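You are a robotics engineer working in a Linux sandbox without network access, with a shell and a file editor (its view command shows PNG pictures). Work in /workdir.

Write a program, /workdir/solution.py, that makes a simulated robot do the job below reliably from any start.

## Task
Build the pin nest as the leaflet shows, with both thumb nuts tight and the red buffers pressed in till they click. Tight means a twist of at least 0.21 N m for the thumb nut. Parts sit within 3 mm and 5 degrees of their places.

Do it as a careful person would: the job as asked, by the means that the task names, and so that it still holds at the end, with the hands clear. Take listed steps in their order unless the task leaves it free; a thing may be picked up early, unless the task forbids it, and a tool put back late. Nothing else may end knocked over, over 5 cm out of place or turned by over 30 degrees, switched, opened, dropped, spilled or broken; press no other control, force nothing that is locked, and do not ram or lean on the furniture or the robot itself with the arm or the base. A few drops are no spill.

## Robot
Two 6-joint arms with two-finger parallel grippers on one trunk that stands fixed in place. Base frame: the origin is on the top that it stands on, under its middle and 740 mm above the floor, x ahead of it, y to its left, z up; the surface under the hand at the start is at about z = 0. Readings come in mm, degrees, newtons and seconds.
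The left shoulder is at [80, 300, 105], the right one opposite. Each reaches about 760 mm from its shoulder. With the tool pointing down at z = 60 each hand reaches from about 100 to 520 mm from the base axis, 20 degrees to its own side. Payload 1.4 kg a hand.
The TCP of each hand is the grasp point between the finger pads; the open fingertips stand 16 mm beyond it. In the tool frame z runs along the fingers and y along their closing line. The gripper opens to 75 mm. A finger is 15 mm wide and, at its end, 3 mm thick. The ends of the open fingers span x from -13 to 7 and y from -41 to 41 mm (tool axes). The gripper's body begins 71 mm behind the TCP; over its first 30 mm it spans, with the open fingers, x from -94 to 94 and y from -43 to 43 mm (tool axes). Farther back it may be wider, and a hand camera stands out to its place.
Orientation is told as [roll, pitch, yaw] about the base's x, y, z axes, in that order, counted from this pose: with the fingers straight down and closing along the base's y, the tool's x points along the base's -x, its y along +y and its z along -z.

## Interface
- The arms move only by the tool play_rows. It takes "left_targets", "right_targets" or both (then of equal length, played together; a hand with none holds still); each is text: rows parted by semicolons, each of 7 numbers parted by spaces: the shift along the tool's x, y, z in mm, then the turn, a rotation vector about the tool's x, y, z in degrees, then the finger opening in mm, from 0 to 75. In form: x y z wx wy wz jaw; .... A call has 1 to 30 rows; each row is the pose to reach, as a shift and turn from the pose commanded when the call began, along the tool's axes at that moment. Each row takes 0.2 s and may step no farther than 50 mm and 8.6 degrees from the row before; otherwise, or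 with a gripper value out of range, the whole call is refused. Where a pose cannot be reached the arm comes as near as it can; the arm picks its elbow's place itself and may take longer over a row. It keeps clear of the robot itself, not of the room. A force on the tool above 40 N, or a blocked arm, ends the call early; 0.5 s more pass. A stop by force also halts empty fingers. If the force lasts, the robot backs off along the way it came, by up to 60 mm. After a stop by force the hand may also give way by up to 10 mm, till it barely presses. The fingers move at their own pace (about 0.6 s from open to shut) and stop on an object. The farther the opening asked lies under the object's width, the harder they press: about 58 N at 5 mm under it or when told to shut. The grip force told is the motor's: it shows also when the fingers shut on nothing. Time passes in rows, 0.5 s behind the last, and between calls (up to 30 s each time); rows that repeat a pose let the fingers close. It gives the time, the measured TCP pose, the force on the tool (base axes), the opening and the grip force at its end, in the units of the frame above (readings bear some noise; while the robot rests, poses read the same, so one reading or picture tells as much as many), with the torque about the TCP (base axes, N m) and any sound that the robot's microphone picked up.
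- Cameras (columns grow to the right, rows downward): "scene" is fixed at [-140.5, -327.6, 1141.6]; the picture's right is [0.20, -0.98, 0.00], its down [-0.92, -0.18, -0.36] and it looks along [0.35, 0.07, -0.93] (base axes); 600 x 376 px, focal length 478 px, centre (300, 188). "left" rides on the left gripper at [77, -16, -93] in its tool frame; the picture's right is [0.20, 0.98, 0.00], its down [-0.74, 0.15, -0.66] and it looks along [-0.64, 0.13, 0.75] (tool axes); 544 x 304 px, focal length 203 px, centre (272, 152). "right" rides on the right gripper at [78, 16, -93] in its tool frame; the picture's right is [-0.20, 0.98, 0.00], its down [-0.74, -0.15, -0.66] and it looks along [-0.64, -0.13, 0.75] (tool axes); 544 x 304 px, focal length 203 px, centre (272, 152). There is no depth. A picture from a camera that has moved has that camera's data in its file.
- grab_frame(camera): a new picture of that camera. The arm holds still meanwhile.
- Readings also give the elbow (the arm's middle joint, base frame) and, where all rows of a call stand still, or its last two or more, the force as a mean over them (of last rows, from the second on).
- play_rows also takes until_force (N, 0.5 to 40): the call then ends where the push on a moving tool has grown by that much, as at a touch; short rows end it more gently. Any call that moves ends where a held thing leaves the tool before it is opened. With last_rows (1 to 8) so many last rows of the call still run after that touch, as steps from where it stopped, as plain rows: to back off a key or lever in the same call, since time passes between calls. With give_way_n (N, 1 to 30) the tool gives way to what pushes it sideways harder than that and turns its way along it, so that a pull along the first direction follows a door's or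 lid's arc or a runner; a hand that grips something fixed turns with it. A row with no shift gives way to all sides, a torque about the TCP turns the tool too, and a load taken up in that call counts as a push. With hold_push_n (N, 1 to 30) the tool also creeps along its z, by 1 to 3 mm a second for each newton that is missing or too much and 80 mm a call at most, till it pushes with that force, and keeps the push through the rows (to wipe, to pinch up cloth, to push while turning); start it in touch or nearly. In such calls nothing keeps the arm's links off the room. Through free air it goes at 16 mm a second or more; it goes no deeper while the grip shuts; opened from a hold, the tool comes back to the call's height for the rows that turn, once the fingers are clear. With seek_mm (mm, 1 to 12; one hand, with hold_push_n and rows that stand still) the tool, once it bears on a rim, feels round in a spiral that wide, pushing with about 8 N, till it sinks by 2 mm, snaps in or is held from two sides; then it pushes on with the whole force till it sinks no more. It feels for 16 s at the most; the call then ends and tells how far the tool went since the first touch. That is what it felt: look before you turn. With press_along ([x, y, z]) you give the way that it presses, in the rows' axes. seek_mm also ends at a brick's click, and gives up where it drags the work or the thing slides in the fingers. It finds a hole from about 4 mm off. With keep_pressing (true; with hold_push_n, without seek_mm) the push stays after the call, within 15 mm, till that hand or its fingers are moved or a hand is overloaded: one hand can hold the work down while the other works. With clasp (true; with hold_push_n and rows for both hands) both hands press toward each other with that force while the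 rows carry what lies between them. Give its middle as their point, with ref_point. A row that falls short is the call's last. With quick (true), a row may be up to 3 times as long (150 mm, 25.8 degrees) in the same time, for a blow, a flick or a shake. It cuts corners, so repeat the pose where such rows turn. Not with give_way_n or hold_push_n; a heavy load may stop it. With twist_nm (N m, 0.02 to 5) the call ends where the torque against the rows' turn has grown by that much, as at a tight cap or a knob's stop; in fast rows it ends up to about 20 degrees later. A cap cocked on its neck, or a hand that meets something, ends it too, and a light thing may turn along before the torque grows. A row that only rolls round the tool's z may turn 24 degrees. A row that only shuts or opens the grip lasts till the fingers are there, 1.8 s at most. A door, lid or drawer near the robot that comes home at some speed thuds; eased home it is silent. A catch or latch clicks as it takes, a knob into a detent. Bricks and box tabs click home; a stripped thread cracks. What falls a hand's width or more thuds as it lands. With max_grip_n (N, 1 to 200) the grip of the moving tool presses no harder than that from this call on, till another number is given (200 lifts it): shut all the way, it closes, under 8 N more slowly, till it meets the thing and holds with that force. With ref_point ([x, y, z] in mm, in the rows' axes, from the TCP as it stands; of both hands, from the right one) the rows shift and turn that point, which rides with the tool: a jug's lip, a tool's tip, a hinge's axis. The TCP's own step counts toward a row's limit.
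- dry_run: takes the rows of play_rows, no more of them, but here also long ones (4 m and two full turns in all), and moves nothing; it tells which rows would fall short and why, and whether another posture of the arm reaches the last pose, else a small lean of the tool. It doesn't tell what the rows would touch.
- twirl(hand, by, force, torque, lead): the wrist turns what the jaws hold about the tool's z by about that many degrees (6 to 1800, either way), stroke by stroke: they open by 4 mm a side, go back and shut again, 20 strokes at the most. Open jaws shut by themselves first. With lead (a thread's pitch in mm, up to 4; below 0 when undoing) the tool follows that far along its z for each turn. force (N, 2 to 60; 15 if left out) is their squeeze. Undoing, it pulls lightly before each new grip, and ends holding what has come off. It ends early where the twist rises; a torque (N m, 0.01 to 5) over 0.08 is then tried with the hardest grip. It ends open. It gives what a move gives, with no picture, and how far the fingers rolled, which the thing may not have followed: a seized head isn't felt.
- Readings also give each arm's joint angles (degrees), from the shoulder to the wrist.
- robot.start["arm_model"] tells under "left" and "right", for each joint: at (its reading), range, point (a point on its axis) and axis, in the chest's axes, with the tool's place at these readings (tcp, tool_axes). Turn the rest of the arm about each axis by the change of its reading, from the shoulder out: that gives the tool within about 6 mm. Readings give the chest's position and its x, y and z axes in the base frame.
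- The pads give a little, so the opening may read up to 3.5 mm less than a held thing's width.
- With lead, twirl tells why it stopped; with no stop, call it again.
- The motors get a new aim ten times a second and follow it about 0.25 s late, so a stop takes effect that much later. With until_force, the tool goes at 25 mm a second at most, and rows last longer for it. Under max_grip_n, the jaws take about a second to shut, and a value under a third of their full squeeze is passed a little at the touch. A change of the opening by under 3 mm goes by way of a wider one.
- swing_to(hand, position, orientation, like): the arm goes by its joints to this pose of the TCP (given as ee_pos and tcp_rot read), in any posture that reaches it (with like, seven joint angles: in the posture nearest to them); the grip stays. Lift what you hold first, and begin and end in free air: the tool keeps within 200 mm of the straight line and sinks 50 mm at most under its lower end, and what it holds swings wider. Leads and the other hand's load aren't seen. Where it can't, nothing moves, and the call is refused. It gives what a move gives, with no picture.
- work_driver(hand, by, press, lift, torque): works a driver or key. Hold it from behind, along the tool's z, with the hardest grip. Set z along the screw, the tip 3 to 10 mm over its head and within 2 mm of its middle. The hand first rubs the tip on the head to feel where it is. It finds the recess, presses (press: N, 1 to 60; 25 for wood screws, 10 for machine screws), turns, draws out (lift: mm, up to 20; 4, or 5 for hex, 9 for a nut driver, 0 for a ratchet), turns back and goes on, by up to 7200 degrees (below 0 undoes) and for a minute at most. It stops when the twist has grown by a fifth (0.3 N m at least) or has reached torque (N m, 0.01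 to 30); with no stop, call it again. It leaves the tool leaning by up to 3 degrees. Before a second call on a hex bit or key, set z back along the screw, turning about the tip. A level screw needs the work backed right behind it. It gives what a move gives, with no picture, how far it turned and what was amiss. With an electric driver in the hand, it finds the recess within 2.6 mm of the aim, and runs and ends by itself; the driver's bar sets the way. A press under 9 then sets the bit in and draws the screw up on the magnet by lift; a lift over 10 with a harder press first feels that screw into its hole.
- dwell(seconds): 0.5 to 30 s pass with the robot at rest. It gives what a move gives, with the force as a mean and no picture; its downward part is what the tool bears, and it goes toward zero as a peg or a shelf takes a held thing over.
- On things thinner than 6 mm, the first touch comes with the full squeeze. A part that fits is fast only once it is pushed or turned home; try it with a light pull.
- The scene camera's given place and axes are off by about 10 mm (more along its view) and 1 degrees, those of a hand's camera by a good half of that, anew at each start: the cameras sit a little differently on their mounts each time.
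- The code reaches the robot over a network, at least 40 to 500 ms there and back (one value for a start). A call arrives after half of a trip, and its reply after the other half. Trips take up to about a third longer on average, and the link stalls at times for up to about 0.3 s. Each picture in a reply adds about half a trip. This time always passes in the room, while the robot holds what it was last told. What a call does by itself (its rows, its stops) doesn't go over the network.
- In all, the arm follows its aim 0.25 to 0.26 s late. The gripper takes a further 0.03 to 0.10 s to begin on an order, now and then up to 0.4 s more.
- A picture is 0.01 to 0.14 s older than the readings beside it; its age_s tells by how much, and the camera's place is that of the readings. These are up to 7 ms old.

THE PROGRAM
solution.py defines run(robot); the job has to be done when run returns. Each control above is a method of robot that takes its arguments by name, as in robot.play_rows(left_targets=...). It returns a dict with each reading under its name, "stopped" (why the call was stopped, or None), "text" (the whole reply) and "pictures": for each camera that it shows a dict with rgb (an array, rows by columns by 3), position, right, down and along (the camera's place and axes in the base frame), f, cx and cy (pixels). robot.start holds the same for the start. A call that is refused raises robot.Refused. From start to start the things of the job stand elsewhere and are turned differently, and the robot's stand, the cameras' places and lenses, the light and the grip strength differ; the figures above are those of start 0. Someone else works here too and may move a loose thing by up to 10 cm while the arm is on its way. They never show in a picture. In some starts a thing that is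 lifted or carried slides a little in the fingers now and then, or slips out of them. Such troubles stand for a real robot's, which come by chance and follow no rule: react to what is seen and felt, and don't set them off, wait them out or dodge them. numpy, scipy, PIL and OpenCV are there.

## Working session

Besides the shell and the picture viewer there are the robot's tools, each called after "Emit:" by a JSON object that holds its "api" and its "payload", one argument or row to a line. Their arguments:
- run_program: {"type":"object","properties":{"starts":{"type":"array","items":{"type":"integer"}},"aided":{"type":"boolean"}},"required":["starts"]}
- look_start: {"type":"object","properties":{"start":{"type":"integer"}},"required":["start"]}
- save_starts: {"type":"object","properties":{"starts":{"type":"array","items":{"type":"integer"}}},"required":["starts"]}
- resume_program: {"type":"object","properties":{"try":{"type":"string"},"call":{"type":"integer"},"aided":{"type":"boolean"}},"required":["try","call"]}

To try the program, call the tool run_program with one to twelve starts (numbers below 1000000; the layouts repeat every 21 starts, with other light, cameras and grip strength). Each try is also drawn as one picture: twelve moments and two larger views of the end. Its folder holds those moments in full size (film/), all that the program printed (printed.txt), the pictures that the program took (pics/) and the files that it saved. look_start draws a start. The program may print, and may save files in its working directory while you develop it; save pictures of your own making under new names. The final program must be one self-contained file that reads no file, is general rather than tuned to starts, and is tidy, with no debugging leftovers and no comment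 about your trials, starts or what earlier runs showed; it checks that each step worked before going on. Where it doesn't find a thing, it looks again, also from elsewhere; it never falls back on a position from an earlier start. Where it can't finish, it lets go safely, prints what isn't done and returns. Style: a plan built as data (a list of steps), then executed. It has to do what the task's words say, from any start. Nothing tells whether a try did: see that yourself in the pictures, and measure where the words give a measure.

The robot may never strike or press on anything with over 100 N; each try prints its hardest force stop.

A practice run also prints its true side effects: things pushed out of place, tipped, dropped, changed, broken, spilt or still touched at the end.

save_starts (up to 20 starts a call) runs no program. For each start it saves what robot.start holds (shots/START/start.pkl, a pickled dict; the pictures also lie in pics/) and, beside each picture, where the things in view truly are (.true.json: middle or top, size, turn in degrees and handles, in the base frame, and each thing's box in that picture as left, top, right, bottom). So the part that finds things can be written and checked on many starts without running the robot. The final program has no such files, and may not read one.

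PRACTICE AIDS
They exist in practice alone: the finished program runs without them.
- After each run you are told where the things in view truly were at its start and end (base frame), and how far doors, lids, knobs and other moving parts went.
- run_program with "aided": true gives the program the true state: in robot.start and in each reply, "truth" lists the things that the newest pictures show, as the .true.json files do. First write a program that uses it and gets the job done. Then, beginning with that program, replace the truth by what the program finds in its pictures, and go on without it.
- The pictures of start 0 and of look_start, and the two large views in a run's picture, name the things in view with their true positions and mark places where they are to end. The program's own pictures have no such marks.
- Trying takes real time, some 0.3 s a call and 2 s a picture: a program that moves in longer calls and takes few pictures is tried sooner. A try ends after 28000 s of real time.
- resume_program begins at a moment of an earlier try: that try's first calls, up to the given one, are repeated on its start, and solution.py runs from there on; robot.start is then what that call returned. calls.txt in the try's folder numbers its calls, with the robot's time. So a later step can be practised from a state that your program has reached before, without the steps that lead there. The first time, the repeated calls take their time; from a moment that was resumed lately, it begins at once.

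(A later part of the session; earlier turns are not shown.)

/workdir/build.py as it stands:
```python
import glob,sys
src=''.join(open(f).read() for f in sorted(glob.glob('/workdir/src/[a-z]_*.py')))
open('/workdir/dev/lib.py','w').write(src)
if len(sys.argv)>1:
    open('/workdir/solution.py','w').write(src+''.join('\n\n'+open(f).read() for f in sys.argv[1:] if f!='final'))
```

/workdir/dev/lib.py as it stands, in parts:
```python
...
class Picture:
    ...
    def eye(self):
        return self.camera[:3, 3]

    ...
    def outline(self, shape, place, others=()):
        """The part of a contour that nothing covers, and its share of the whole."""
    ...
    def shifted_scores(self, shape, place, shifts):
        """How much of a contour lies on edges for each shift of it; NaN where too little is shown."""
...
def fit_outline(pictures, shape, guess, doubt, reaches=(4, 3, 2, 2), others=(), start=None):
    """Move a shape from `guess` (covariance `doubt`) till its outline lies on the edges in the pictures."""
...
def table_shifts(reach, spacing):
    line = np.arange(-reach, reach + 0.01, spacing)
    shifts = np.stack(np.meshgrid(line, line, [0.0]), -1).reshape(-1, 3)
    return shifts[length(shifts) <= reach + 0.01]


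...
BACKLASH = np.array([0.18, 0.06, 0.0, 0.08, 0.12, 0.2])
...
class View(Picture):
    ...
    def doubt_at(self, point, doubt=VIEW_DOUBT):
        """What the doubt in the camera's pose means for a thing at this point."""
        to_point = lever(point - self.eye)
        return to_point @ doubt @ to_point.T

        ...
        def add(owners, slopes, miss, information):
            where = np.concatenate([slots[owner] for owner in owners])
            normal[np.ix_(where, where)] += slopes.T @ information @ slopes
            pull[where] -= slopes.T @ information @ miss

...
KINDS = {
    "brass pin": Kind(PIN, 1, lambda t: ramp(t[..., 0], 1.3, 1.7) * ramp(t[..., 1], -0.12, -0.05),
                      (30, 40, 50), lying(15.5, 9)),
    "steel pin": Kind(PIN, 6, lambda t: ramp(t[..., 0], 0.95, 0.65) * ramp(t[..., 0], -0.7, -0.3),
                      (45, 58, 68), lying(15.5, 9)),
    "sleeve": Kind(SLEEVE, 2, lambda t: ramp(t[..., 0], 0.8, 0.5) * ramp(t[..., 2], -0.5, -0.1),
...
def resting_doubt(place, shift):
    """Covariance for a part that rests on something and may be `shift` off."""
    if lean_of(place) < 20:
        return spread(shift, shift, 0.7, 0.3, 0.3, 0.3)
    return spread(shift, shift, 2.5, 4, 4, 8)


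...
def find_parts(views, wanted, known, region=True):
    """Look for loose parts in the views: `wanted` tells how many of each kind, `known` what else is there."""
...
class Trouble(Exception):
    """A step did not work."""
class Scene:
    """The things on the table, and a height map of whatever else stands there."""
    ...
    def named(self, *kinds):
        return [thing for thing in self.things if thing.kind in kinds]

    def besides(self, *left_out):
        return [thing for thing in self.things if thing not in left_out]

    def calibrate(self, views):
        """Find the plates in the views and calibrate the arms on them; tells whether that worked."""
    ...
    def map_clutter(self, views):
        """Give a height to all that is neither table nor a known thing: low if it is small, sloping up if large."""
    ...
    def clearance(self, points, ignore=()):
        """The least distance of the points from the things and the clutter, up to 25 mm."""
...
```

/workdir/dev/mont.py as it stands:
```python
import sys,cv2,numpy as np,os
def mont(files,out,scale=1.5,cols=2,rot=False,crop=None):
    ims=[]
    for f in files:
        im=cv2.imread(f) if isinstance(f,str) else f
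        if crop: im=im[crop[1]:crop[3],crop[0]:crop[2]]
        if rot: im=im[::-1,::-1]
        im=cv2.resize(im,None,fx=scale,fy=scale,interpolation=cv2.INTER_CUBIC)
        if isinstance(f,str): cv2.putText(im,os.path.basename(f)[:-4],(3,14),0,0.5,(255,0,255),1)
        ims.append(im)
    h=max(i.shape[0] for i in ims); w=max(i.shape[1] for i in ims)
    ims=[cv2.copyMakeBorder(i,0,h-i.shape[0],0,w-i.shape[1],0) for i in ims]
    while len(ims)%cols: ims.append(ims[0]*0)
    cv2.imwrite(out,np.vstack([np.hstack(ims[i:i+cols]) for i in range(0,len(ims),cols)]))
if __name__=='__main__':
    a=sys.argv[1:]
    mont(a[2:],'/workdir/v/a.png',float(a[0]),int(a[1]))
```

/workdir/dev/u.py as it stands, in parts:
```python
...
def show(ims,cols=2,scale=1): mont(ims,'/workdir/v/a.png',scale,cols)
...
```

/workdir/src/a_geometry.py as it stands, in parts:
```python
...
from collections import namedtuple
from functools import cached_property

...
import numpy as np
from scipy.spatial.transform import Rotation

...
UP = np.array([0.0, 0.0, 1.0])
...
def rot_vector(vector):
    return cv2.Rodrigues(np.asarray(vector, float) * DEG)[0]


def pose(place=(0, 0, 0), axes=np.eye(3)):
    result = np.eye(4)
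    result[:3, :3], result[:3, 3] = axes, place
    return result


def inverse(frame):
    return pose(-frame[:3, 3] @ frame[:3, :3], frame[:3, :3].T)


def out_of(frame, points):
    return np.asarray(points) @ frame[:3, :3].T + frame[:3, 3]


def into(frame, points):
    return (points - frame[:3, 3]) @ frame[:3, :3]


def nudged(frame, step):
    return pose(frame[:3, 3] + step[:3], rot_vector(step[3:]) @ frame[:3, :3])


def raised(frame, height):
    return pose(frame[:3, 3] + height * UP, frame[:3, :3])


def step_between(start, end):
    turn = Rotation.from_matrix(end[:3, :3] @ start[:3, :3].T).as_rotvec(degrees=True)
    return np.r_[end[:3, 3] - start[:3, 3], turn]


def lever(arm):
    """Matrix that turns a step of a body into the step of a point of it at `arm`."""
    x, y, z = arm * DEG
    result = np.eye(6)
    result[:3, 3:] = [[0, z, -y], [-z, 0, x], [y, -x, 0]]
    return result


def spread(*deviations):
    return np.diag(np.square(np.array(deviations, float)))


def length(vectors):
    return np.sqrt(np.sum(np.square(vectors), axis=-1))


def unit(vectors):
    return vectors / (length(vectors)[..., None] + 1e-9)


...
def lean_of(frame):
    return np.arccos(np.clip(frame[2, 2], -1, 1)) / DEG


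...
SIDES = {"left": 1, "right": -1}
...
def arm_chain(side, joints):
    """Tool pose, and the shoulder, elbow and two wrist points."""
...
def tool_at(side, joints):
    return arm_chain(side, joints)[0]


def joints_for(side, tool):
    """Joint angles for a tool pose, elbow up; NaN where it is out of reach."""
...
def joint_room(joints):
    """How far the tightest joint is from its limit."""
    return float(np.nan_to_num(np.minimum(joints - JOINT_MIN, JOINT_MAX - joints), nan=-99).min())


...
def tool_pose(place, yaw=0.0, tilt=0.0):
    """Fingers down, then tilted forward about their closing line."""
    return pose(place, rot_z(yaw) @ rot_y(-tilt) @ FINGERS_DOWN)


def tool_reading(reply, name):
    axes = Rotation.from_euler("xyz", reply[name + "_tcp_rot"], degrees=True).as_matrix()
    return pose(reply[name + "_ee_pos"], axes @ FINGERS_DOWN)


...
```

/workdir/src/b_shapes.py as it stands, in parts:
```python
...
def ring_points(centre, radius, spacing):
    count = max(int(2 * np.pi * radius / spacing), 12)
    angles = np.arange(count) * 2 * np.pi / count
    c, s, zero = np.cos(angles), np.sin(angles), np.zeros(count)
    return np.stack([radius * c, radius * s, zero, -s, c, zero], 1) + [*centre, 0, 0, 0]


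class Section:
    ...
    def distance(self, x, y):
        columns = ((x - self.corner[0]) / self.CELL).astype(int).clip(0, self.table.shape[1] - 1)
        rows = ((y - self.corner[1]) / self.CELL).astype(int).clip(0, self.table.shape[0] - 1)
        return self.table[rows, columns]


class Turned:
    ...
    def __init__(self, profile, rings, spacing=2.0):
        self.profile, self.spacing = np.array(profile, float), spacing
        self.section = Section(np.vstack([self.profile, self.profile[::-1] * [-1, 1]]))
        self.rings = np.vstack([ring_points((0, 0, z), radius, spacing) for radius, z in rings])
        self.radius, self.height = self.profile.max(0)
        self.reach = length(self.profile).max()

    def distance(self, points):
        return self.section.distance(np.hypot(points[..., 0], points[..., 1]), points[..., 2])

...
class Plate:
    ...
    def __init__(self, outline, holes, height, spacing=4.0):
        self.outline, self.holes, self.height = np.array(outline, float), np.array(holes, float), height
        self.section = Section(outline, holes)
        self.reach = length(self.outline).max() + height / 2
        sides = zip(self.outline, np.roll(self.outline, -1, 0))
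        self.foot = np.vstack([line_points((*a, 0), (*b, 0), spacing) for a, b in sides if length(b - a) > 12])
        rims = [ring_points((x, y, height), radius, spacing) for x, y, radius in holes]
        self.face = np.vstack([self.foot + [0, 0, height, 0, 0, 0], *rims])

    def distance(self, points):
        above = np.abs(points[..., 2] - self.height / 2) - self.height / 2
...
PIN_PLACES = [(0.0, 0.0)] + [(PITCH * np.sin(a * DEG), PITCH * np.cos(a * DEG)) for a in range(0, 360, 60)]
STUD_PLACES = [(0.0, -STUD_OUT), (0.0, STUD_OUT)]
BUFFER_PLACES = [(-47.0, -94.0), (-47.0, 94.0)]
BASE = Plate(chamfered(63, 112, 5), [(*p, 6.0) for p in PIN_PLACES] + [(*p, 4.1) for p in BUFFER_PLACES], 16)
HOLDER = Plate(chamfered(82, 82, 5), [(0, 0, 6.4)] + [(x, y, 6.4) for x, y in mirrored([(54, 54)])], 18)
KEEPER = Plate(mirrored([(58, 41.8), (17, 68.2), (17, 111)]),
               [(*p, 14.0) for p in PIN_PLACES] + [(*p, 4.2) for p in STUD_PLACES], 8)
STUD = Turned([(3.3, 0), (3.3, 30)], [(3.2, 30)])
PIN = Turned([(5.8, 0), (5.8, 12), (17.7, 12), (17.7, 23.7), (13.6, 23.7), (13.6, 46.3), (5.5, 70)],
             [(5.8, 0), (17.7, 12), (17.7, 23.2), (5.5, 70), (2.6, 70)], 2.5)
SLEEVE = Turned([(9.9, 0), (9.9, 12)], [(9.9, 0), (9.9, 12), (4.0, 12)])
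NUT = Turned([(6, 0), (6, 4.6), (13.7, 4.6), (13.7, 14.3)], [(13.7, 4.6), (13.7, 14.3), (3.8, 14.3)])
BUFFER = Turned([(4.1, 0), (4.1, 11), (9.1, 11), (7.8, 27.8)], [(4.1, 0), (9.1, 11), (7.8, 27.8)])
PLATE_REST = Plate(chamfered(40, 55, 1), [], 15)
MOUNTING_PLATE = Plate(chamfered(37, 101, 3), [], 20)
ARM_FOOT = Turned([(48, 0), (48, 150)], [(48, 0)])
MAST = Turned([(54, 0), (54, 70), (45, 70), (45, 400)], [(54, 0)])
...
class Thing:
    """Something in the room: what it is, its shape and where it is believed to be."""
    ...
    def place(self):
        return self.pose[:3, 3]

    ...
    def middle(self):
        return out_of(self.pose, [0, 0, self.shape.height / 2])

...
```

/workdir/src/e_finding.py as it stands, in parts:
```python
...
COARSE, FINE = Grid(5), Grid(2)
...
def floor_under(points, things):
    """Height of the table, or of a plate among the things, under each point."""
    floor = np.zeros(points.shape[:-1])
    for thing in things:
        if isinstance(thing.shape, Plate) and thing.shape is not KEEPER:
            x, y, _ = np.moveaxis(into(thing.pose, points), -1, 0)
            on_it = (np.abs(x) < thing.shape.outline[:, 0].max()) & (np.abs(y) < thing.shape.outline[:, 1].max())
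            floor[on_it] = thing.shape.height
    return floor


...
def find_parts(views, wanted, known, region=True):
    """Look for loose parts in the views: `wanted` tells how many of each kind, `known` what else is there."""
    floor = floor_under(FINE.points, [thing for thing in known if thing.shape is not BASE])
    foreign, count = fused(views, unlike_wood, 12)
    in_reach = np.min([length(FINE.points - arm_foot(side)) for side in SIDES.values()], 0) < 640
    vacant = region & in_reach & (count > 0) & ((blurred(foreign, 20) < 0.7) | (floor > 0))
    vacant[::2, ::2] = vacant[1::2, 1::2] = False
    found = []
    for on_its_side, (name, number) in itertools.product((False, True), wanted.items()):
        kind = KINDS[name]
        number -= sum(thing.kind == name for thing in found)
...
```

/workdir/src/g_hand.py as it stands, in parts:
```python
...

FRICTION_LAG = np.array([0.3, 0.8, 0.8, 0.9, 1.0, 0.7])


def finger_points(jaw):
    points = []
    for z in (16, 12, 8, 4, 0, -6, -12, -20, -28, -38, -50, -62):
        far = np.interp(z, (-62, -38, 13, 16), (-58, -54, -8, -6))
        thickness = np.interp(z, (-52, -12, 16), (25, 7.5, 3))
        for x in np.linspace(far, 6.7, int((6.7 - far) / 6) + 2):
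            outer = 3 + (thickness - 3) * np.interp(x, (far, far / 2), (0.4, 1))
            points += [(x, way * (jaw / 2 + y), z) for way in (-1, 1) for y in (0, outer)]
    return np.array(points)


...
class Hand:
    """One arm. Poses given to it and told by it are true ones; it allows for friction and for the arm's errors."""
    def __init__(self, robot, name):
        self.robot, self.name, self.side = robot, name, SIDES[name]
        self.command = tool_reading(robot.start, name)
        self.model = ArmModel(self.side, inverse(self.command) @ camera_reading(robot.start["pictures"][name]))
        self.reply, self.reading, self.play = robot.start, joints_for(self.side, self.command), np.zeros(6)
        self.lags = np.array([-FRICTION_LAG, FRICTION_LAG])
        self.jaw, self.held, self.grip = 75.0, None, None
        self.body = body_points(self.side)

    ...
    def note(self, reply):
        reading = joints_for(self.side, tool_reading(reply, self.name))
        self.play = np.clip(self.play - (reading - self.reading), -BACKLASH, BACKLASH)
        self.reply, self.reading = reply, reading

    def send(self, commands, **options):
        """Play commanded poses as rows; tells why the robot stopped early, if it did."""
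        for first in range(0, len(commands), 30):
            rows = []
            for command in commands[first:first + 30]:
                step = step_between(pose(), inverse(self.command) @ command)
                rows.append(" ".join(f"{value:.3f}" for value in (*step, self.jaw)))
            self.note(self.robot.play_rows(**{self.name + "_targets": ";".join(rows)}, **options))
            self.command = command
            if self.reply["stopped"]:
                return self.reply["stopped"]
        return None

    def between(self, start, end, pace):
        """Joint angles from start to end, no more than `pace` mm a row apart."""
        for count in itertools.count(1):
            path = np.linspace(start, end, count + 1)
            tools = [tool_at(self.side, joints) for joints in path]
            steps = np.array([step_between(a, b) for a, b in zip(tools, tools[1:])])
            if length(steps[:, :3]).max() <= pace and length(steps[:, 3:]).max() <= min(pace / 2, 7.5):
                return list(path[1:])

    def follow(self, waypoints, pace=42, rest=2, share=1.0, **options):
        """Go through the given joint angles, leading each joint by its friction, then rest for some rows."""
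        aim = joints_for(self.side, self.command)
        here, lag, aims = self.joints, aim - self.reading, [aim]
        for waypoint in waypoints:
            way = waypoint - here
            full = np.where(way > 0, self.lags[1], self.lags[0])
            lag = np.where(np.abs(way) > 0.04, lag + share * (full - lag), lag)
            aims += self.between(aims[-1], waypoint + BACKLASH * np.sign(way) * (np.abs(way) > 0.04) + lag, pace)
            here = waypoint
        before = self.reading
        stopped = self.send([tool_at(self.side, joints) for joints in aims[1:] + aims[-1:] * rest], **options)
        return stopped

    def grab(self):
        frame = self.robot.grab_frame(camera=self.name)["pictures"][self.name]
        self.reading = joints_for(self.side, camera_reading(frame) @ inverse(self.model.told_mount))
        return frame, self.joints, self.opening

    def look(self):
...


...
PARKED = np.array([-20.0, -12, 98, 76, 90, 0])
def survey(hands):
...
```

```bash
cd /workdir/src
python3 - <<'EOF'
s=open('g_hand.py').read()
s=s.replace("FRICTION_LAG = np.array([0.3, 0.8, 0.8, 0.9, 1.0, 0.7])","FRICTION_LAG = np.array([0.27, 0.7, 0.7, 0.6, 0.6, 0.65])")
s=s.replace("        self.lags = np.array([-FRICTION_LAG, FRICTION_LAG])\n","        self.bias = np.zeros(6)\n")
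a=s.index('    def send(');b=s.index('    def grab(')
s=s[:a]+'''    def send(self, commands, **options):
        """Play commanded poses as rows; tells why the robot stopped early, if it did."""
        for first in range(0, len(commands), 30):
            batch = commands[first:first + 30]
            steps = [step_between(pose(), inverse(self.command) @ command) for command in batch]
            rows = ";".join(" ".join(f"{value:.3f}" for value in (*step, self.jaw)) for step in steps)
            self.note(self.robot.play_rows(**{self.name + "_targets": rows}, **options))
            if self.reply["stopped"] or "hold_push_n" in options:
                self.command = tool_reading(self.reply, self.name)
                return self.reply["stopped"]
            self.command = batch[-1]
        return None

    def between(self, start, end, pace):
        """Joint angles from start to end, no more than `pace` mm a row apart."""
        whole = step_between(tool_at(self.side, start), tool_at(self.side, end))
        for count in itertools.count(max(int(length(whole[:3]) / pace), 1)):
            path = np.linspace(start, end, count + 1)
            tools = [tool_at(self.side, joints) for joints in path]
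            steps = np.array([step_between(a, b) for a, b in zip(tools, tools[1:])])
            if length(steps[:, :3]).max() <= pace and length(steps[:, 3:]).max() <= min(pace / 2, 7.5):
                return list(path[1:])

    def follow(self, waypoints, pace=42, rest=2, pause=0, **options):
        """Go through the given joint angles, leading each joint by its friction, then rest for some rows."""
        aims = [joints_for(self.side, self.command)]
        here, lead = self.joints, aims[0] - self.joints
        for waypoint in waypoints:
            way = waypoint - here
            lead = np.where(np.abs(way) > 0.12, self.bias + np.sign(way) * (FRICTION_LAG + BACKLASH), lead)
            aims += aims[-1:] * pause * (len(aims) > 1) + self.between(aims[-1], waypoint + lead, pace)
            here = waypoint
        stopped = self.send([tool_at(self.side, joints) for joints in aims[1:] + aims[-1:] * rest], **options)
        if rest >= 2 and not stopped:
            self.bias += np.where(np.abs(way) > 1, 0.6 * (here - self.joints), 0).clip(-0.5, 0.5)
        return stopped

    def line_to(self, goal, spacing=12):
        """Joint angles along a straight line of the tool."""
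        start, step = self.tool, step_between(self.tool, goal)
        count = int(max(length(step[:3]) / spacing, length(step[3:]) / 4)) + 1
        path = [self.model.joints(nudged(start, step * k / count)) for k in range(1, count + 1)]
        if min(map(joint_room, path)) < 0.5:
            raise Trouble(f"the {self.name} hand cannot go there in a straight line")
        return path

    def slide(self, goal, pace=20, **options):
        return self.follow(self.line_to(goal), pace, **options)

    def settle(self, goal, point, tolerance=0.7, tries=4):
        """Work the joints out of their friction till a point of the hand is where it should be."""
        wanted = self.model.joints(goal)
        rising = np.sign(self.model.joints(raised(goal, 2)) - wanted) * [0, 1, 1, 1, 0, 0]
        for _ in range(tries):
            miss = out_of(goal, point) - out_of(self.tool, point)
            print("   settle", miss, wanted - self.joints)
            if length(miss * [1, 1, 0.4]) < tolerance:
                return True
            off = wanted - self.joints
            moving = np.abs(off) > [0.06, 0.08, 0.08, 0.1, 0.12, 0.4]
            back = np.where(rising != 0, rising, -np.sign(off)) * moving
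            lead = self.bias + (FRICTION_LAG + BACKLASH) * back
            aim = np.where(moving, wanted + self.bias - (FRICTION_LAG + BACKLASH) * back, self.reading + self.bias)
            run_up = np.where(moving, wanted + 0.4 * back + lead, aim)
            start = joints_for(self.side, self.command)
            path = self.between(start, run_up, 30) + [run_up] + self.between(run_up, aim, 30) + [aim]
            self.send([tool_at(self.side, joints) for joints in path])
            self.bias += np.where(moving, 0.6 * (wanted - self.joints), 0).clip(-0.4, 0.4)
        print("   settle", out_of(goal, point) - out_of(self.tool, point), wanted - self.joints)
        return False

    def set_jaw(self, opening, **options):
        self.jaw = opening
        self.send([self.command], **options)

    def points(self, joints, jaw, load=None):
        """Points on the hand, on its wrist and on what it carries."""
        tool = self.model.tool(joints)
        _, elbow, wrist, knuckle = arm_chain(self.side, joints)[1]
        links = np.linspace(elbow, wrist, 6)[2:, None] + 38 * np.array([[1, 0, 0], [-1, 0, 0], [0, 1, 0], [0, -1, 0], [0, 0, -1]])
        own = [finger_points(round(jaw)), self.body] + ([] if load is None else [load])
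        return np.vstack([out_of(tool, np.vstack(own)), links.reshape(-1, 3)])

    def load(self):
        return None if self.held is None else out_of(self.grip, self.held.shape.skin)

'''+s[b:]
s=s.replace("def finger_points(jaw):","@cache\ndef finger_points(jaw):")
open('g_hand.py','w').write(s)
s=open('a_geometry.py').read()
s=s.replace("import cached_property","import cache, cached_property")
open('a_geometry.py','w').write(s)
s=open('b_shapes.py').read()
s=s.replace('''        self.reach = length(self.profile).max()
''','''        self.reach = length(self.profile - [0, self.height / 2]).max() + self.height / 2
        self.skin = np.vstack([ring_points((0, 0, z), radius, 9)[:, :3] for radius, z in profile])
''')
s=s.replace('''        self.face = np.vstack([self.foot + [0, 0, height, 0, 0, 0], *rims])
''','''        self.face = np.vstack([self.foot + [0, 0, height, 0, 0, 0], *rims])
        self.skin = (self.face[::3, :3] * [1, 1, 0])
''')
open('b_shapes.py','w').write(s)
EOF
cat > h_planning.py <<'EOF'


# ---------------------------------------------------------------- planning

# How a kind of part is held: its width between the pads, the opening to come down with, how far beyond the TCP
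# the pads take it, at what height on the part, and how far over that the hand stops to look.
Hold = namedtuple("Hold", "width opening depth height hover")
HOLDS = {
    PIN: Hold(27, 44, 6, 37.5, 58),
    SLEEVE: Hold(20, 36, 11, 8, 35),
    NUT: Hold(28, 42, 11, 9.5, 35),
    BUFFER: Hold(17.5, 34, 8, 20.5, 40),
    KEEPER: Hold(34, 50, 11, 4, 40),
}
TILTS = (0, 10, -10, 20, -20, 30, -30, 38)
TAB_GRIP = 85.0
Stance = namedtuple("Stance", "cost tool")


def holding_tool(shape, place, yaw, tilt):
    """The tool pose that holds an upright part whose foot is at `place`."""
    hold = HOLDS[shape]
    return tool_pose(place + hold.height * UP, yaw, tilt) @ pose((0, 0, -hold.depth))


def stance_cost(hand, scene, tool, jaw, rise, ignore):
    """How awkward a tool pose and the way up from it are; infinite if they are out of reach or blocked."""
    path = [hand.model.joints(raised(tool, height)) for height in (0, rise)]
    room = min(map(joint_room, path))
    if room < 3:
        return np.inf
    points = hand.points(path[0], jaw)
    gap = scene.clearance(np.vstack([points + height * UP for height in np.arange(0, rise + 1, 12)]), ignore)
    if gap < 1.0 or points[:, 2].min() < 1:
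        return np.inf
    joints = path[0]
    return 60 / min(gap, 15) + 40 / min(room, 20) + (joints[5] / 40) ** 2 + ((joints[4] - 90) / 15) ** 2


def best_stance(hand, scene, shape, place, tilt, jaw, rise, ignore, yaws=range(0, 360, 15)):
    tools = [holding_tool(shape, place, yaw, tilt) for yaw in yaws]
    return min((Stance(stance_cost(hand, scene, tool, jaw, rise, ignore), tool) for tool in tools), key=lambda s: s.cost)


def cruising(joints):
    return np.array([joints[0], -5, 90, 78, 90, joints[5]])


def find_way(hand, scene, goal, ignore=()):
    """Waypoints in joint angles that take the hand and its load to `goal` clear of everything."""
    ignore, load = (*ignore, hand.held), hand.load()
    jaw = max(hand.jaw, hand.opening)

    def gap(path):
        points = np.vstack([hand.points(joints, jaw, load) for joints in path])
        return min(scene.clearance(points, ignore), points[:, 2].min() + 5)

    def column(end):
        lifts = [hand.model.joints(raised(hand.model.tool(end), height)) for height in (25, 50, 75, 100)]
        return [end, *itertools.takewhile(lambda joints: joint_room(joints) > 2, lifts)]

    ups, downs = column(hand.joints), column(goal)
    highs = [top + share * (cruising(top) - top) for top in (ups[-1], downs[-1]) for share in (0.3, 0.6, 1)]
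    highs += [np.r_[top[0], PARKED[1:]] for top in (ups[-1], downs[-1])]
    nodes = [*ups, *highs, *downs[::-1]]
    gaps = [gap([node]) for node in nodes]
    costs = np.array([[12 + np.max(np.abs(a - b) * [1, 1, 1, 1, 1, 0.8]) for b in nodes] for a in nodes])
    checked = set()
    while True:
        previous = shortest_path(costs, indices=0, return_predecessors=True)[1]
        if previous[-1] < 0:
            raise Trouble(f"the {hand.name} hand finds no clear way")
        way = [len(nodes) - 1]
        while way[0] != 0:
            way.insert(0, previous[way[0]])
        legs = [leg for leg in zip(way, way[1:]) if leg not in checked]
        if not legs:
            return [nodes[k] for k in way[1:]]
        for a, b in legs:
            upright = b < len(ups) or a >= len(nodes) - len(downs)
            needed = min(gaps[a], gaps[b], 4) - 1.5 if upright else 11
            checked.add((a, b))
            if gap(hand.between(nodes[a], nodes[b], 16)) < needed or not upright and gaps[a] < 8:
                costs[a, b] = 0
EOF
sed -i 's/^from scipy.spatial.transform import Rotation/from scipy.sparse.csgraph import shortest_path\nfrom scipy.spatial.transform import Rotation/' a_geometry.py
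cat > i_job.py <<'EOF'


# ---------------------------------------------------------------- handling parts

def stood_up(place, foot):
    """The same pose turned upright by the shortest way, with its foot at the given point."""
    axis = np.cross(place[:3, 2], UP)
    return pose(foot, rot_vector(unit(axis) * lean_of(place)) @ place[:3, :3])


class Workshop:
    def __init__(self, robot):
        self.robot = robot
        self.hands = [Hand(robot, name) for name in SIDES]
        self.scene = Scene([hand.model for hand in self.hands])

    def look_round(self):
        views = survey(self.hands)
        if not self.scene.calibrate(views):
            raise Trouble("the base is not in sight")
        self.scene.things += find_parts(views, {name: kind.count for name, kind in KINDS.items()}, self.scene.things)
        self.scene.map_clutter(views)

    def travel(self, hand, tool, ignore=(), pace=42):
        for other in self.hands:
            if other is not hand and np.abs(other.joints - PARKED).max() > 5:
                other.follow(find_way(other, self.scene, PARKED), rest=0, pause=1)
        if hand.follow(find_way(hand, self.scene, hand.model.joints(tool), ignore), pace, pause=1):
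            raise Trouble(f"the {hand.name} hand met something on its way")

    def see_part(self, view, thing):
        """Where a loose part is in this view."""
        others = self.scene.besides(thing)
        shifts = table_shifts(9, 1.5)
        scores = np.nan_to_num(view.shifted_scores(thing.shape, thing.pose, shifts)) - length(shifts) / 100
        start = nudged(thing.pose, np.r_[shifts[scores.argmax()], 0, 0, 0])
        doubt = resting_doubt(thing.pose, 5) + view.doubt_at(thing.place)
        fit = fit_outline([view], thing.shape, thing.pose, doubt, (3, 3, 2, 2), others, start)
        trace("part", view, thing.shape, fit, thing.pose, others)
        return fit

    def see_base(self, hand, view):
        """Where the base is in this view."""
        scene, base = self.scene, self.scene.base
        others = scene.besides(base)
        fit = fit_outline([view], BASE, base.pose, 4 * view.doubt_at(base.place), (6, 4, 3, 2, 2), others)
        trace("base", view, BASE, fit, base.pose, others)
        return fit

    def see_held(self, hand, view):
        """Update where the held part sits in the fingers."""
        tool, thing = hand.tool, hand.held
        guess = tool @ hand.grip
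        to_part = lever(guess[:3, 3] - out_of(tool, [0, 0, 8])) @ np.kron(np.eye(2), tool[:3, :3])
        doubt = to_part @ spread(2.5, 0.4, 2.5, 0.7, 4, 1) @ to_part.T
        fit = fit_outline([view], thing.shape, guess, doubt, (8, 6, 4, 3, 2, 2))
        trace("held", view, thing.shape, fit, guess, ())
        hand.grip, thing.pose = inverse(tool) @ fit.pose, fit.pose
        print("   grip", out_of(hand.grip, HOLDS[thing.shape].height * UP), hand.grip[:3, 2])
        return fit

    def pick(self, hand, thing, tool, force=200):
        hold = HOLDS[thing.shape]
        relative = inverse(thing.pose) @ tool
        hand.jaw = hold.opening
        self.travel(hand, raised(tool, hold.hover))
        fit = self.see_part(hand.look(), thing)
        thing.pose = fit.pose
        tool = thing.pose @ relative
        hand.slide(tool)
        hand.settle(tool, [0, 0, hold.depth], 1.5, 2)
        hand.set_jaw(0, max_grip_n=force)
        print("   width", hand.opening, hand.reply[hand.name + "_gripper_force"])
        hand.held, hand.grip = thing, inverse(hand.tool) @ thing.pose
        hand.grip[1, 3] -= into(hand.tool, thing.middle)[1]
        hand.slide(raised(hand.tool, hold.hover))
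        self.see_held(hand, hand.look())

    def line_up(self, hand, tool, spot, look_height, last_height):
        """Bring the held part's foot over a spot on the base."""
        self.travel(hand, raised(tool, look_height))
        view = hand.look()
        self.see_held(hand, view)
        foot = out_of(self.see_base(hand, view).pose, spot)
        goal = stood_up(hand.held.pose, foot + last_height * UP) @ inverse(hand.grip)
        hand.slide(goal, 10)
        hand.settle(goal, hand.grip[:3, 3])
        return foot

    def press(self, hand, force, seek=None):
        options = {"seek_mm": seek} if seek else {}
        hand.send([hand.command] * (1 if seek else 10), hold_push_n=force, press_along=(-UP @ hand.tool[:3, :3]).tolist(), **options)
        print("   press:", hand.reply["text"].split("chest axes")[1].split("\n", 1)[-1])

    def let_go(self, hand, opening, rise):
        thing = hand.held
        thing.pose = hand.tool @ hand.grip
        hand.set_jaw(opening)
        hand.held = None
        hand.slide(raised(hand.tool, rise))
EOF
cd ..; cat > exp/dbg.py <<'EOF'
import pickle,time,os
np.set_printoptions(precision=2,suppress=True,linewidth=190)
TRACE=[0]
def trace(tag,view,shape,fit,guess,others):
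    TRACE[0]+=1
    print('   #%d %s score %.2f seen %.2f moved'%(TRACE[0],tag,fit.score,fit.seen),step_between(guess,fit.pose))
    im=cv2.resize(np.ascontiguousarray(view.rgb[...,::-1]),None,fx=2,fy=2,interpolation=cv2.INTER_CUBIC)
    for u in view.outline(shape,fit.pose,others)[1]: cv2.circle(im,tuple(np.round(u*2+.5).astype(int).tolist()),1,(0,255,0),-1)
    cv2.imwrite('t%03d_%s.jpg'%(TRACE[0],tag),im)
def tell(reply,kind):
    for t in reply.get('truth') or []:
        if kind in t['name']: print('   truth',t['name'],t['centre'],t['tilt'])
def save(w,name):
    import copyreg
    pickle.dump(dict(things=[(t.kind,t.pose) for t in w.scene.things],clutter=w.scene.clutter,
        hands=[(h.model.told_mount,h.model.mount,h.model.terms,h.model.deviations,h.command,h.bias,h.play,h.jaw) for h in w.hands]),open(name,'wb'))
def restore(w,name):
    d=pickle.load(open(name,'rb'));SH={'base':BASE,'keeper':KEEPER,'holder':HOLDER,'stud':STUD,'plate rest':PLATE_REST,'mounting plate':MOUNTING_PLATE,'arm':ARM_FOOT,'mast':MAST,**{k:v.shape for k,v in KINDS.items()}}
    w.scene.things=[Thing(k,SH[k],p) for k,p in d['things']];w.scene.base=w.scene.named('base')[0];w.scene.clutter=d['clutter']
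    for h,x in zip(w.hands,d['hands']): h.model.told_mount,h.model.mount,h.model.terms,h.model.deviations,h.command,h.bias,h.play,h.jaw=x
EOF
cat > exp/e2.py <<'EOF'
def run(robot):
    w=Workshop(robot);w.look_round();S=w.scene;save(w,'state0.pkl');print('survey done',w.hands[1].reply['time'])
    for t in S.things: print(t.kind,t.middle.round(),end='; ')
    jobs=[('brass pin',PIN_PLACES[0],12,3)]+[('steel pin',p,12,3) for p in PIN_PLACES[1:3]]+[('sleeve',STUD_PLACES[0],40,33),('buffer',BUFFER_PLACES[0],12,3)]
    done=[]
    for kind,p,lh,la in jobs:
        best=(np.inf,);spot=np.array([*p,16.]);shape=KINDS[kind].shape;hold=HOLDS[shape];depth={PIN:12,SLEEVE:0,BUFFER:11}[shape];t0=time.time()
        for hand in w.hands:
            for tilt in TILTS[:4]:
                b=best_stance(hand,S,shape,out_of(S.base.pose,spot-depth*UP),tilt,hold.width+6,60,[])
                if b.cost==np.inf: continue
                for t in S.named(kind):
                    if t in done or lean_of(t.pose)>20: continue
                    a=best_stance(hand,S,shape,t.place,tilt,hold.opening,hold.hover,[t])
                    c=a.cost+b.cost+abs(tilt)*.5
                    if c<best[0]: best=(c,hand,t,a.tool,b.tool,tilt)
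        if len(best)==1: print('no plan',kind);continue
        c,hand,t,a,b,tilt=best;print('\n==',kind,hand.name,t.place,'tilt',tilt,'cost',c,'plan time',time.time()-t0,'t',hand.reply['time']);done.append(t)
        w.pick(hand,t,a)
        foot=w.line_up(hand,b,spot,lh+depth,la)
        w.press(hand,25 if shape is BUFFER else 10,3)
        print('   foot now',out_of(hand.tool,hand.grip[:3,3])-foot,hand.force,hand.reply['time'])
        view=hand.look();w.see_held(hand,view);f=w.see_base(hand,view);print('   on base',into(f.pose,t.place)-spot,lean_of(t.pose))
        w.let_go(hand,hold.width+7,50)
        view=hand.look();f=w.see_base(hand,view);g=w.see_part(view,t);print('   on base',into(f.pose,g.pose[:3,3])-spot,lean_of(g.pose))
EOF
python3 build.py exp/dbg.py exp/e2.py
```

```text
(no output)
```

Emit:
{"api": "run_program", "payload": {
  "starts": [16],
  "aided": true
}}

```text
start 16: the program crashed; ended at 83 s after 52 calls; force stops 0; side effects: none; picture: runs/009_start16/film.png
truly, at the start (base frame, mm): brass datum pin middle [102.0, 24.0, 35.0], turned 104.0 degrees; steel nest pin middle [441.0, 91.0, 35.0], turned -100.0 degrees; steel nest pin middle [126.0, 210.0, 35.0], turned -50.0 degrees; steel nest pin middle [166.0, 20.0, 35.0], turned -60.0 degrees; steel nest pin middle [426.0, 255.0, 35.0], turned 145.0 degrees; steel nest pin middle [300.0, 329.0, 35.0], turned -12.0 degrees; steel nest pin middle [440.0, 191.0, 16.0], turned 80.0 degrees; keeper plate middle [399.0, -312.0, 20.0], turned -85.0 degrees; spacer sleeve middle [133.0, -120.0, 6.0], turned 61.0 degrees; thumb nut middle [446.0, -95.0, 8.0], turned -89.0 degrees; push-in buffer middle [276.0, -200.0, 15.0], turned 177.0 degrees; thumb nut middle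 [439.0, -150.0, 8.0], turned 90.0 degrees; push-in buffer middle [142.0, -425.0, 15.0], turned 15.0 degrees; plate rest middle [399.0, -312.0, 8.0], turned -85.0 degrees; red light module middle [350.0, 415.0, 15.0], turned -90.0 degrees; pin holder middle [300.0, 210.0, 9.0], turned -90.0 degrees
truly, at the end (base frame, mm): brass datum pin middle [102.0, 24.0, 35.0], turned 104.0 degrees; steel nest pin middle [441.0, 91.0, 35.0], turned -100.0 degrees; steel nest pin middle [126.0, 210.0, 35.0], turned -50.0 degrees; steel nest pin middle [166.0, 20.0, 35.0], turned -60.0 degrees; steel nest pin middle [426.0, 255.0, 35.0], turned 145.0 degrees; steel nest pin middle [300.0, 329.0, 35.0], turned -12.0 degrees; steel nest pin middle [440.0, 191.0, 16.0], turned 80.0 degrees; keeper plate middle [399.0, -312.0, 20.0], turned -85.0 degrees; spacer sleeve middle [204.0, -253.0, 6.0], turned 21.0 degrees; spacer sleeve middle [133.0, -120.0, 6.0], turned 61.0 degrees; thumb nut middle [446.0, -95.0, 8.0], turned -89.0 degrees; thumb nut middle [439.0, -150.0, 8.0], turned 90.0 degrees; push-in buffer middle [142.0, -425.0, 15.0], turned 15.0 degrees; white light module middle [300.0, 415.0, 15.0], turned -90.0 degrees; buffer holder middle [245.0, -385.0, 8.0], turned -90.0 degrees; red light module middle [250.0, 415.0, 15.0], turned -90.0 degrees
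brass pin False 731 [(0.82, [104, 22, 35]), (0.32, [109, 11, 35]), (0.32, [100, 32, 33])]
steel pin False 49505 [(0.73, [430, 250, 34]), (0.72, [168, 17, 35]), (0.71, [129, 208, 36]), (0.69, [444, 86, 34]), (0.59, [304, 326, 35]), (0.4, [517, -191, 33]), (0.36, [249, 464, 35]), (0.34, [508, -174, 35])]
sleeve False 16795 [(0.86, [133, -123, 7]), (0.85, [202, -257, 6]), (0.52, [286, 772, 6]), (0.5, [282, 676, 5])]
nut False 12480 [(0.87, [446, -100, 7]), (0.85, [438, -155, 7]), (0.72, [399, -358, 18]), (0.71, [393, -275, 18])]
buffer False 152 [(0.82, [275, -203, 14]), (0.82, [275, -203, 14]), (0.8, [139, -427, 14]), (0.62, [278, -207, 13])]
steel pin True 22683 [(0.75, [443, 186, 15]), (0.45, [285, 698, 14]), (0.4, [524, -203, 15])]
survey done 82.6
mounting plate [ 60. 300.  10.]; mounting plate [  60. -300.   10.]; arm [ 60. 300.  75.]; arm [  60. -300.   75.]; mast [  0.   0. 200.]; base [311. -54.   9.]; keeper [ 397. -317.   20.]; holder [303. 206.   9.]; stud [ 310. -149.   32.]; stud [312.  41.  32.]; plate rest [ 397. -316.    7.]; brass pin [104.  22.  35.]; steel pin [430. 250.  34.]; steel pin [168.  17.  35.]; steel pin [129. 208.  36.]; steel pin [444.  86.  34.]; steel pin [304. 326.  35.]; sleeve [ 133. -123.    7.]; sleeve [ 202. -257.    6.]; nut [ 446. -100.    7.]; nut [ 438. -155.    7.]; buffer [ 275. -203.   14.]; buffer [ 139. -427.   14.]; steel pin [443. 186.  15.]; 
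== brass pin right [103.39  22.13   0.36] tilt 0 cost 13.77313497079485 plan time 0.5944898128509521 t 82.6
Traceback (most recent call last):
  File "solution.py", line 1358, in run
    w.pick(hand,t,a)
    ~~~~~~^^^^^^^^^^
  File "solution.py", line 1281, in pick
    self.travel(hand, raised(tool, hold.hover))
    ~~~~~~~~~~~^^^^^^^^^^^^^^^^^^^^^^^^^^^^^^^^
  File "solution.py", line 1243, in travel
    if hand.follow(find_way(hand, self.scene, hand.model.joints(tool), ignore), pace, pause=1):
                   ~~~~~~~~^^^^^^^^^^^^^^^^^^^^^^^^^^^^^^^^^^^^^^^^^^^^^^^^^^^
  File "solution.py", line 1203, in find_way
    raise Trouble(f"the {hand.name} hand finds no clear way")
<run_path>.Trouble: the right hand finds no clear way
```

```bash
cd /workdir; wc -l src/*.py; cd src; python3 - <<'EOF'
s=open('h_planning.py').read()
s=s.replace('''            upright = b < len(ups) or a >= len(nodes) - len(downs)
            needed = min(gaps[a], gaps[b], 4) - 1.5 if upright else 11
            checked.add((a, b))
            if gap(hand.between(nodes[a], nodes[b], 16)) < needed or not upright and gaps[a] < 8:
                costs[a, b] = 0
''','''            checked.add((a, b))
            least = min(gaps[a], gap(hand.between(nodes[a], nodes[b], 16)))
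            if b < len(ups) or a >= len(nodes) - len(downs):
                costs[a, b] *= least > min(gaps[0], gaps[-1], 4) - 1.5
            else:
                costs[a, b] = (costs[a, b] + 25 * max(14 - least, 0)) * (least > 3)
''')
open('h_planning.py','w').write(s)
s=open('e_finding.py').read()
s=s.replace('''        if isinstance(thing.shape, Plate) and thing.shape is not KEEPER:''','''        if thing.shape in (HOLDER, MOUNTING_PLATE):''').replace("floor_under(FINE.points, [thing for thing in known if thing.shape is not BASE])","floor_under(FINE.points, known)")
open('e_finding.py','w').write(s)
EOF
cd ..; python3 build.py exp/dbg.py exp/e2.py; cd dev; cat > p1.py <<'EOF'
from u import *
exec(open('../exp/dbg.py').read())
class Fake:
    start=pickle.load(open('../shots/16/start.pkl','rb'))
w=Workshop(Fake());restore(w,'../runs/009_start16/state0.pkl');S=w.scene
for h in w.hands: h.reading=PARKED.copy()
hand=w.hands[1];t=S.named('brass pin')[0];a=best_stance(hand,S,PIN,t.place,0,44,58,[t]);q=hand.model.joints(raised(a.tool,58));print(a,q);hand.jaw=44;hand.reply=dict(right_gripper_width=44)
for hgt in (0,58,80,100):
    P=hand.points(hand.model.joints(raised(a.tool,hgt)),44);print(hgt,[(o.kind,o.distance(P).min().round(1),o.distance(P).argmin(),len(P)) for o in S.things if o.distance(P).min()<20])
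t0=time.time();print(np.array(find_way(hand,S,q)),time.time()-t0)
im=cv2.applyColorMap(np.uint8(S.clutter*.9),cv2.COLORMAP_TURBO)
for o in S.things: im[o.distance(FINE.points+[0,0,min(o.middle[2],20)])<0]=255
show([im[::-1,::-1]],1,1.3)
EOF
python3 p1.py
```

```text
  180 src/a_geometry.py
  162 src/b_shapes.py
  161 src/c_vision.py
  124 src/d_calibration.py
  258 src/e_finding.py
   72 src/f_scene.py
  174 src/g_hand.py
   84 src/h_planning.py
  100 src/i_job.py
 1315 total
Stance(cost=np.float64(6.7094654657832296), tool=array([[ -0.26,  -0.97,   0.  , 103.39],
       [ -0.97,   0.26,   0.  ,  22.13],
       [  0.  ,   0.  ,  -1.  ,  43.86],
       [  0.  ,   0.  ,   0.  ,   1.  ]])) [83.62 20.88 83.88 71.53 89.48 10.42]
0 [('mast', np.float32(14.2), np.int64(534), 543), ('brass pin', np.float32(5.8), np.int64(4), 543)]
58 [('mast', np.float32(13.8), np.int64(534), 543)]
80 [('mast', np.float32(13.8), np.int64(534), 543)]
100 [('mast', np.float32(13.8), np.int64(534), 543)]
[[83.62 20.88 83.88 71.53 89.48 10.42]] 0.07593846321105957
```

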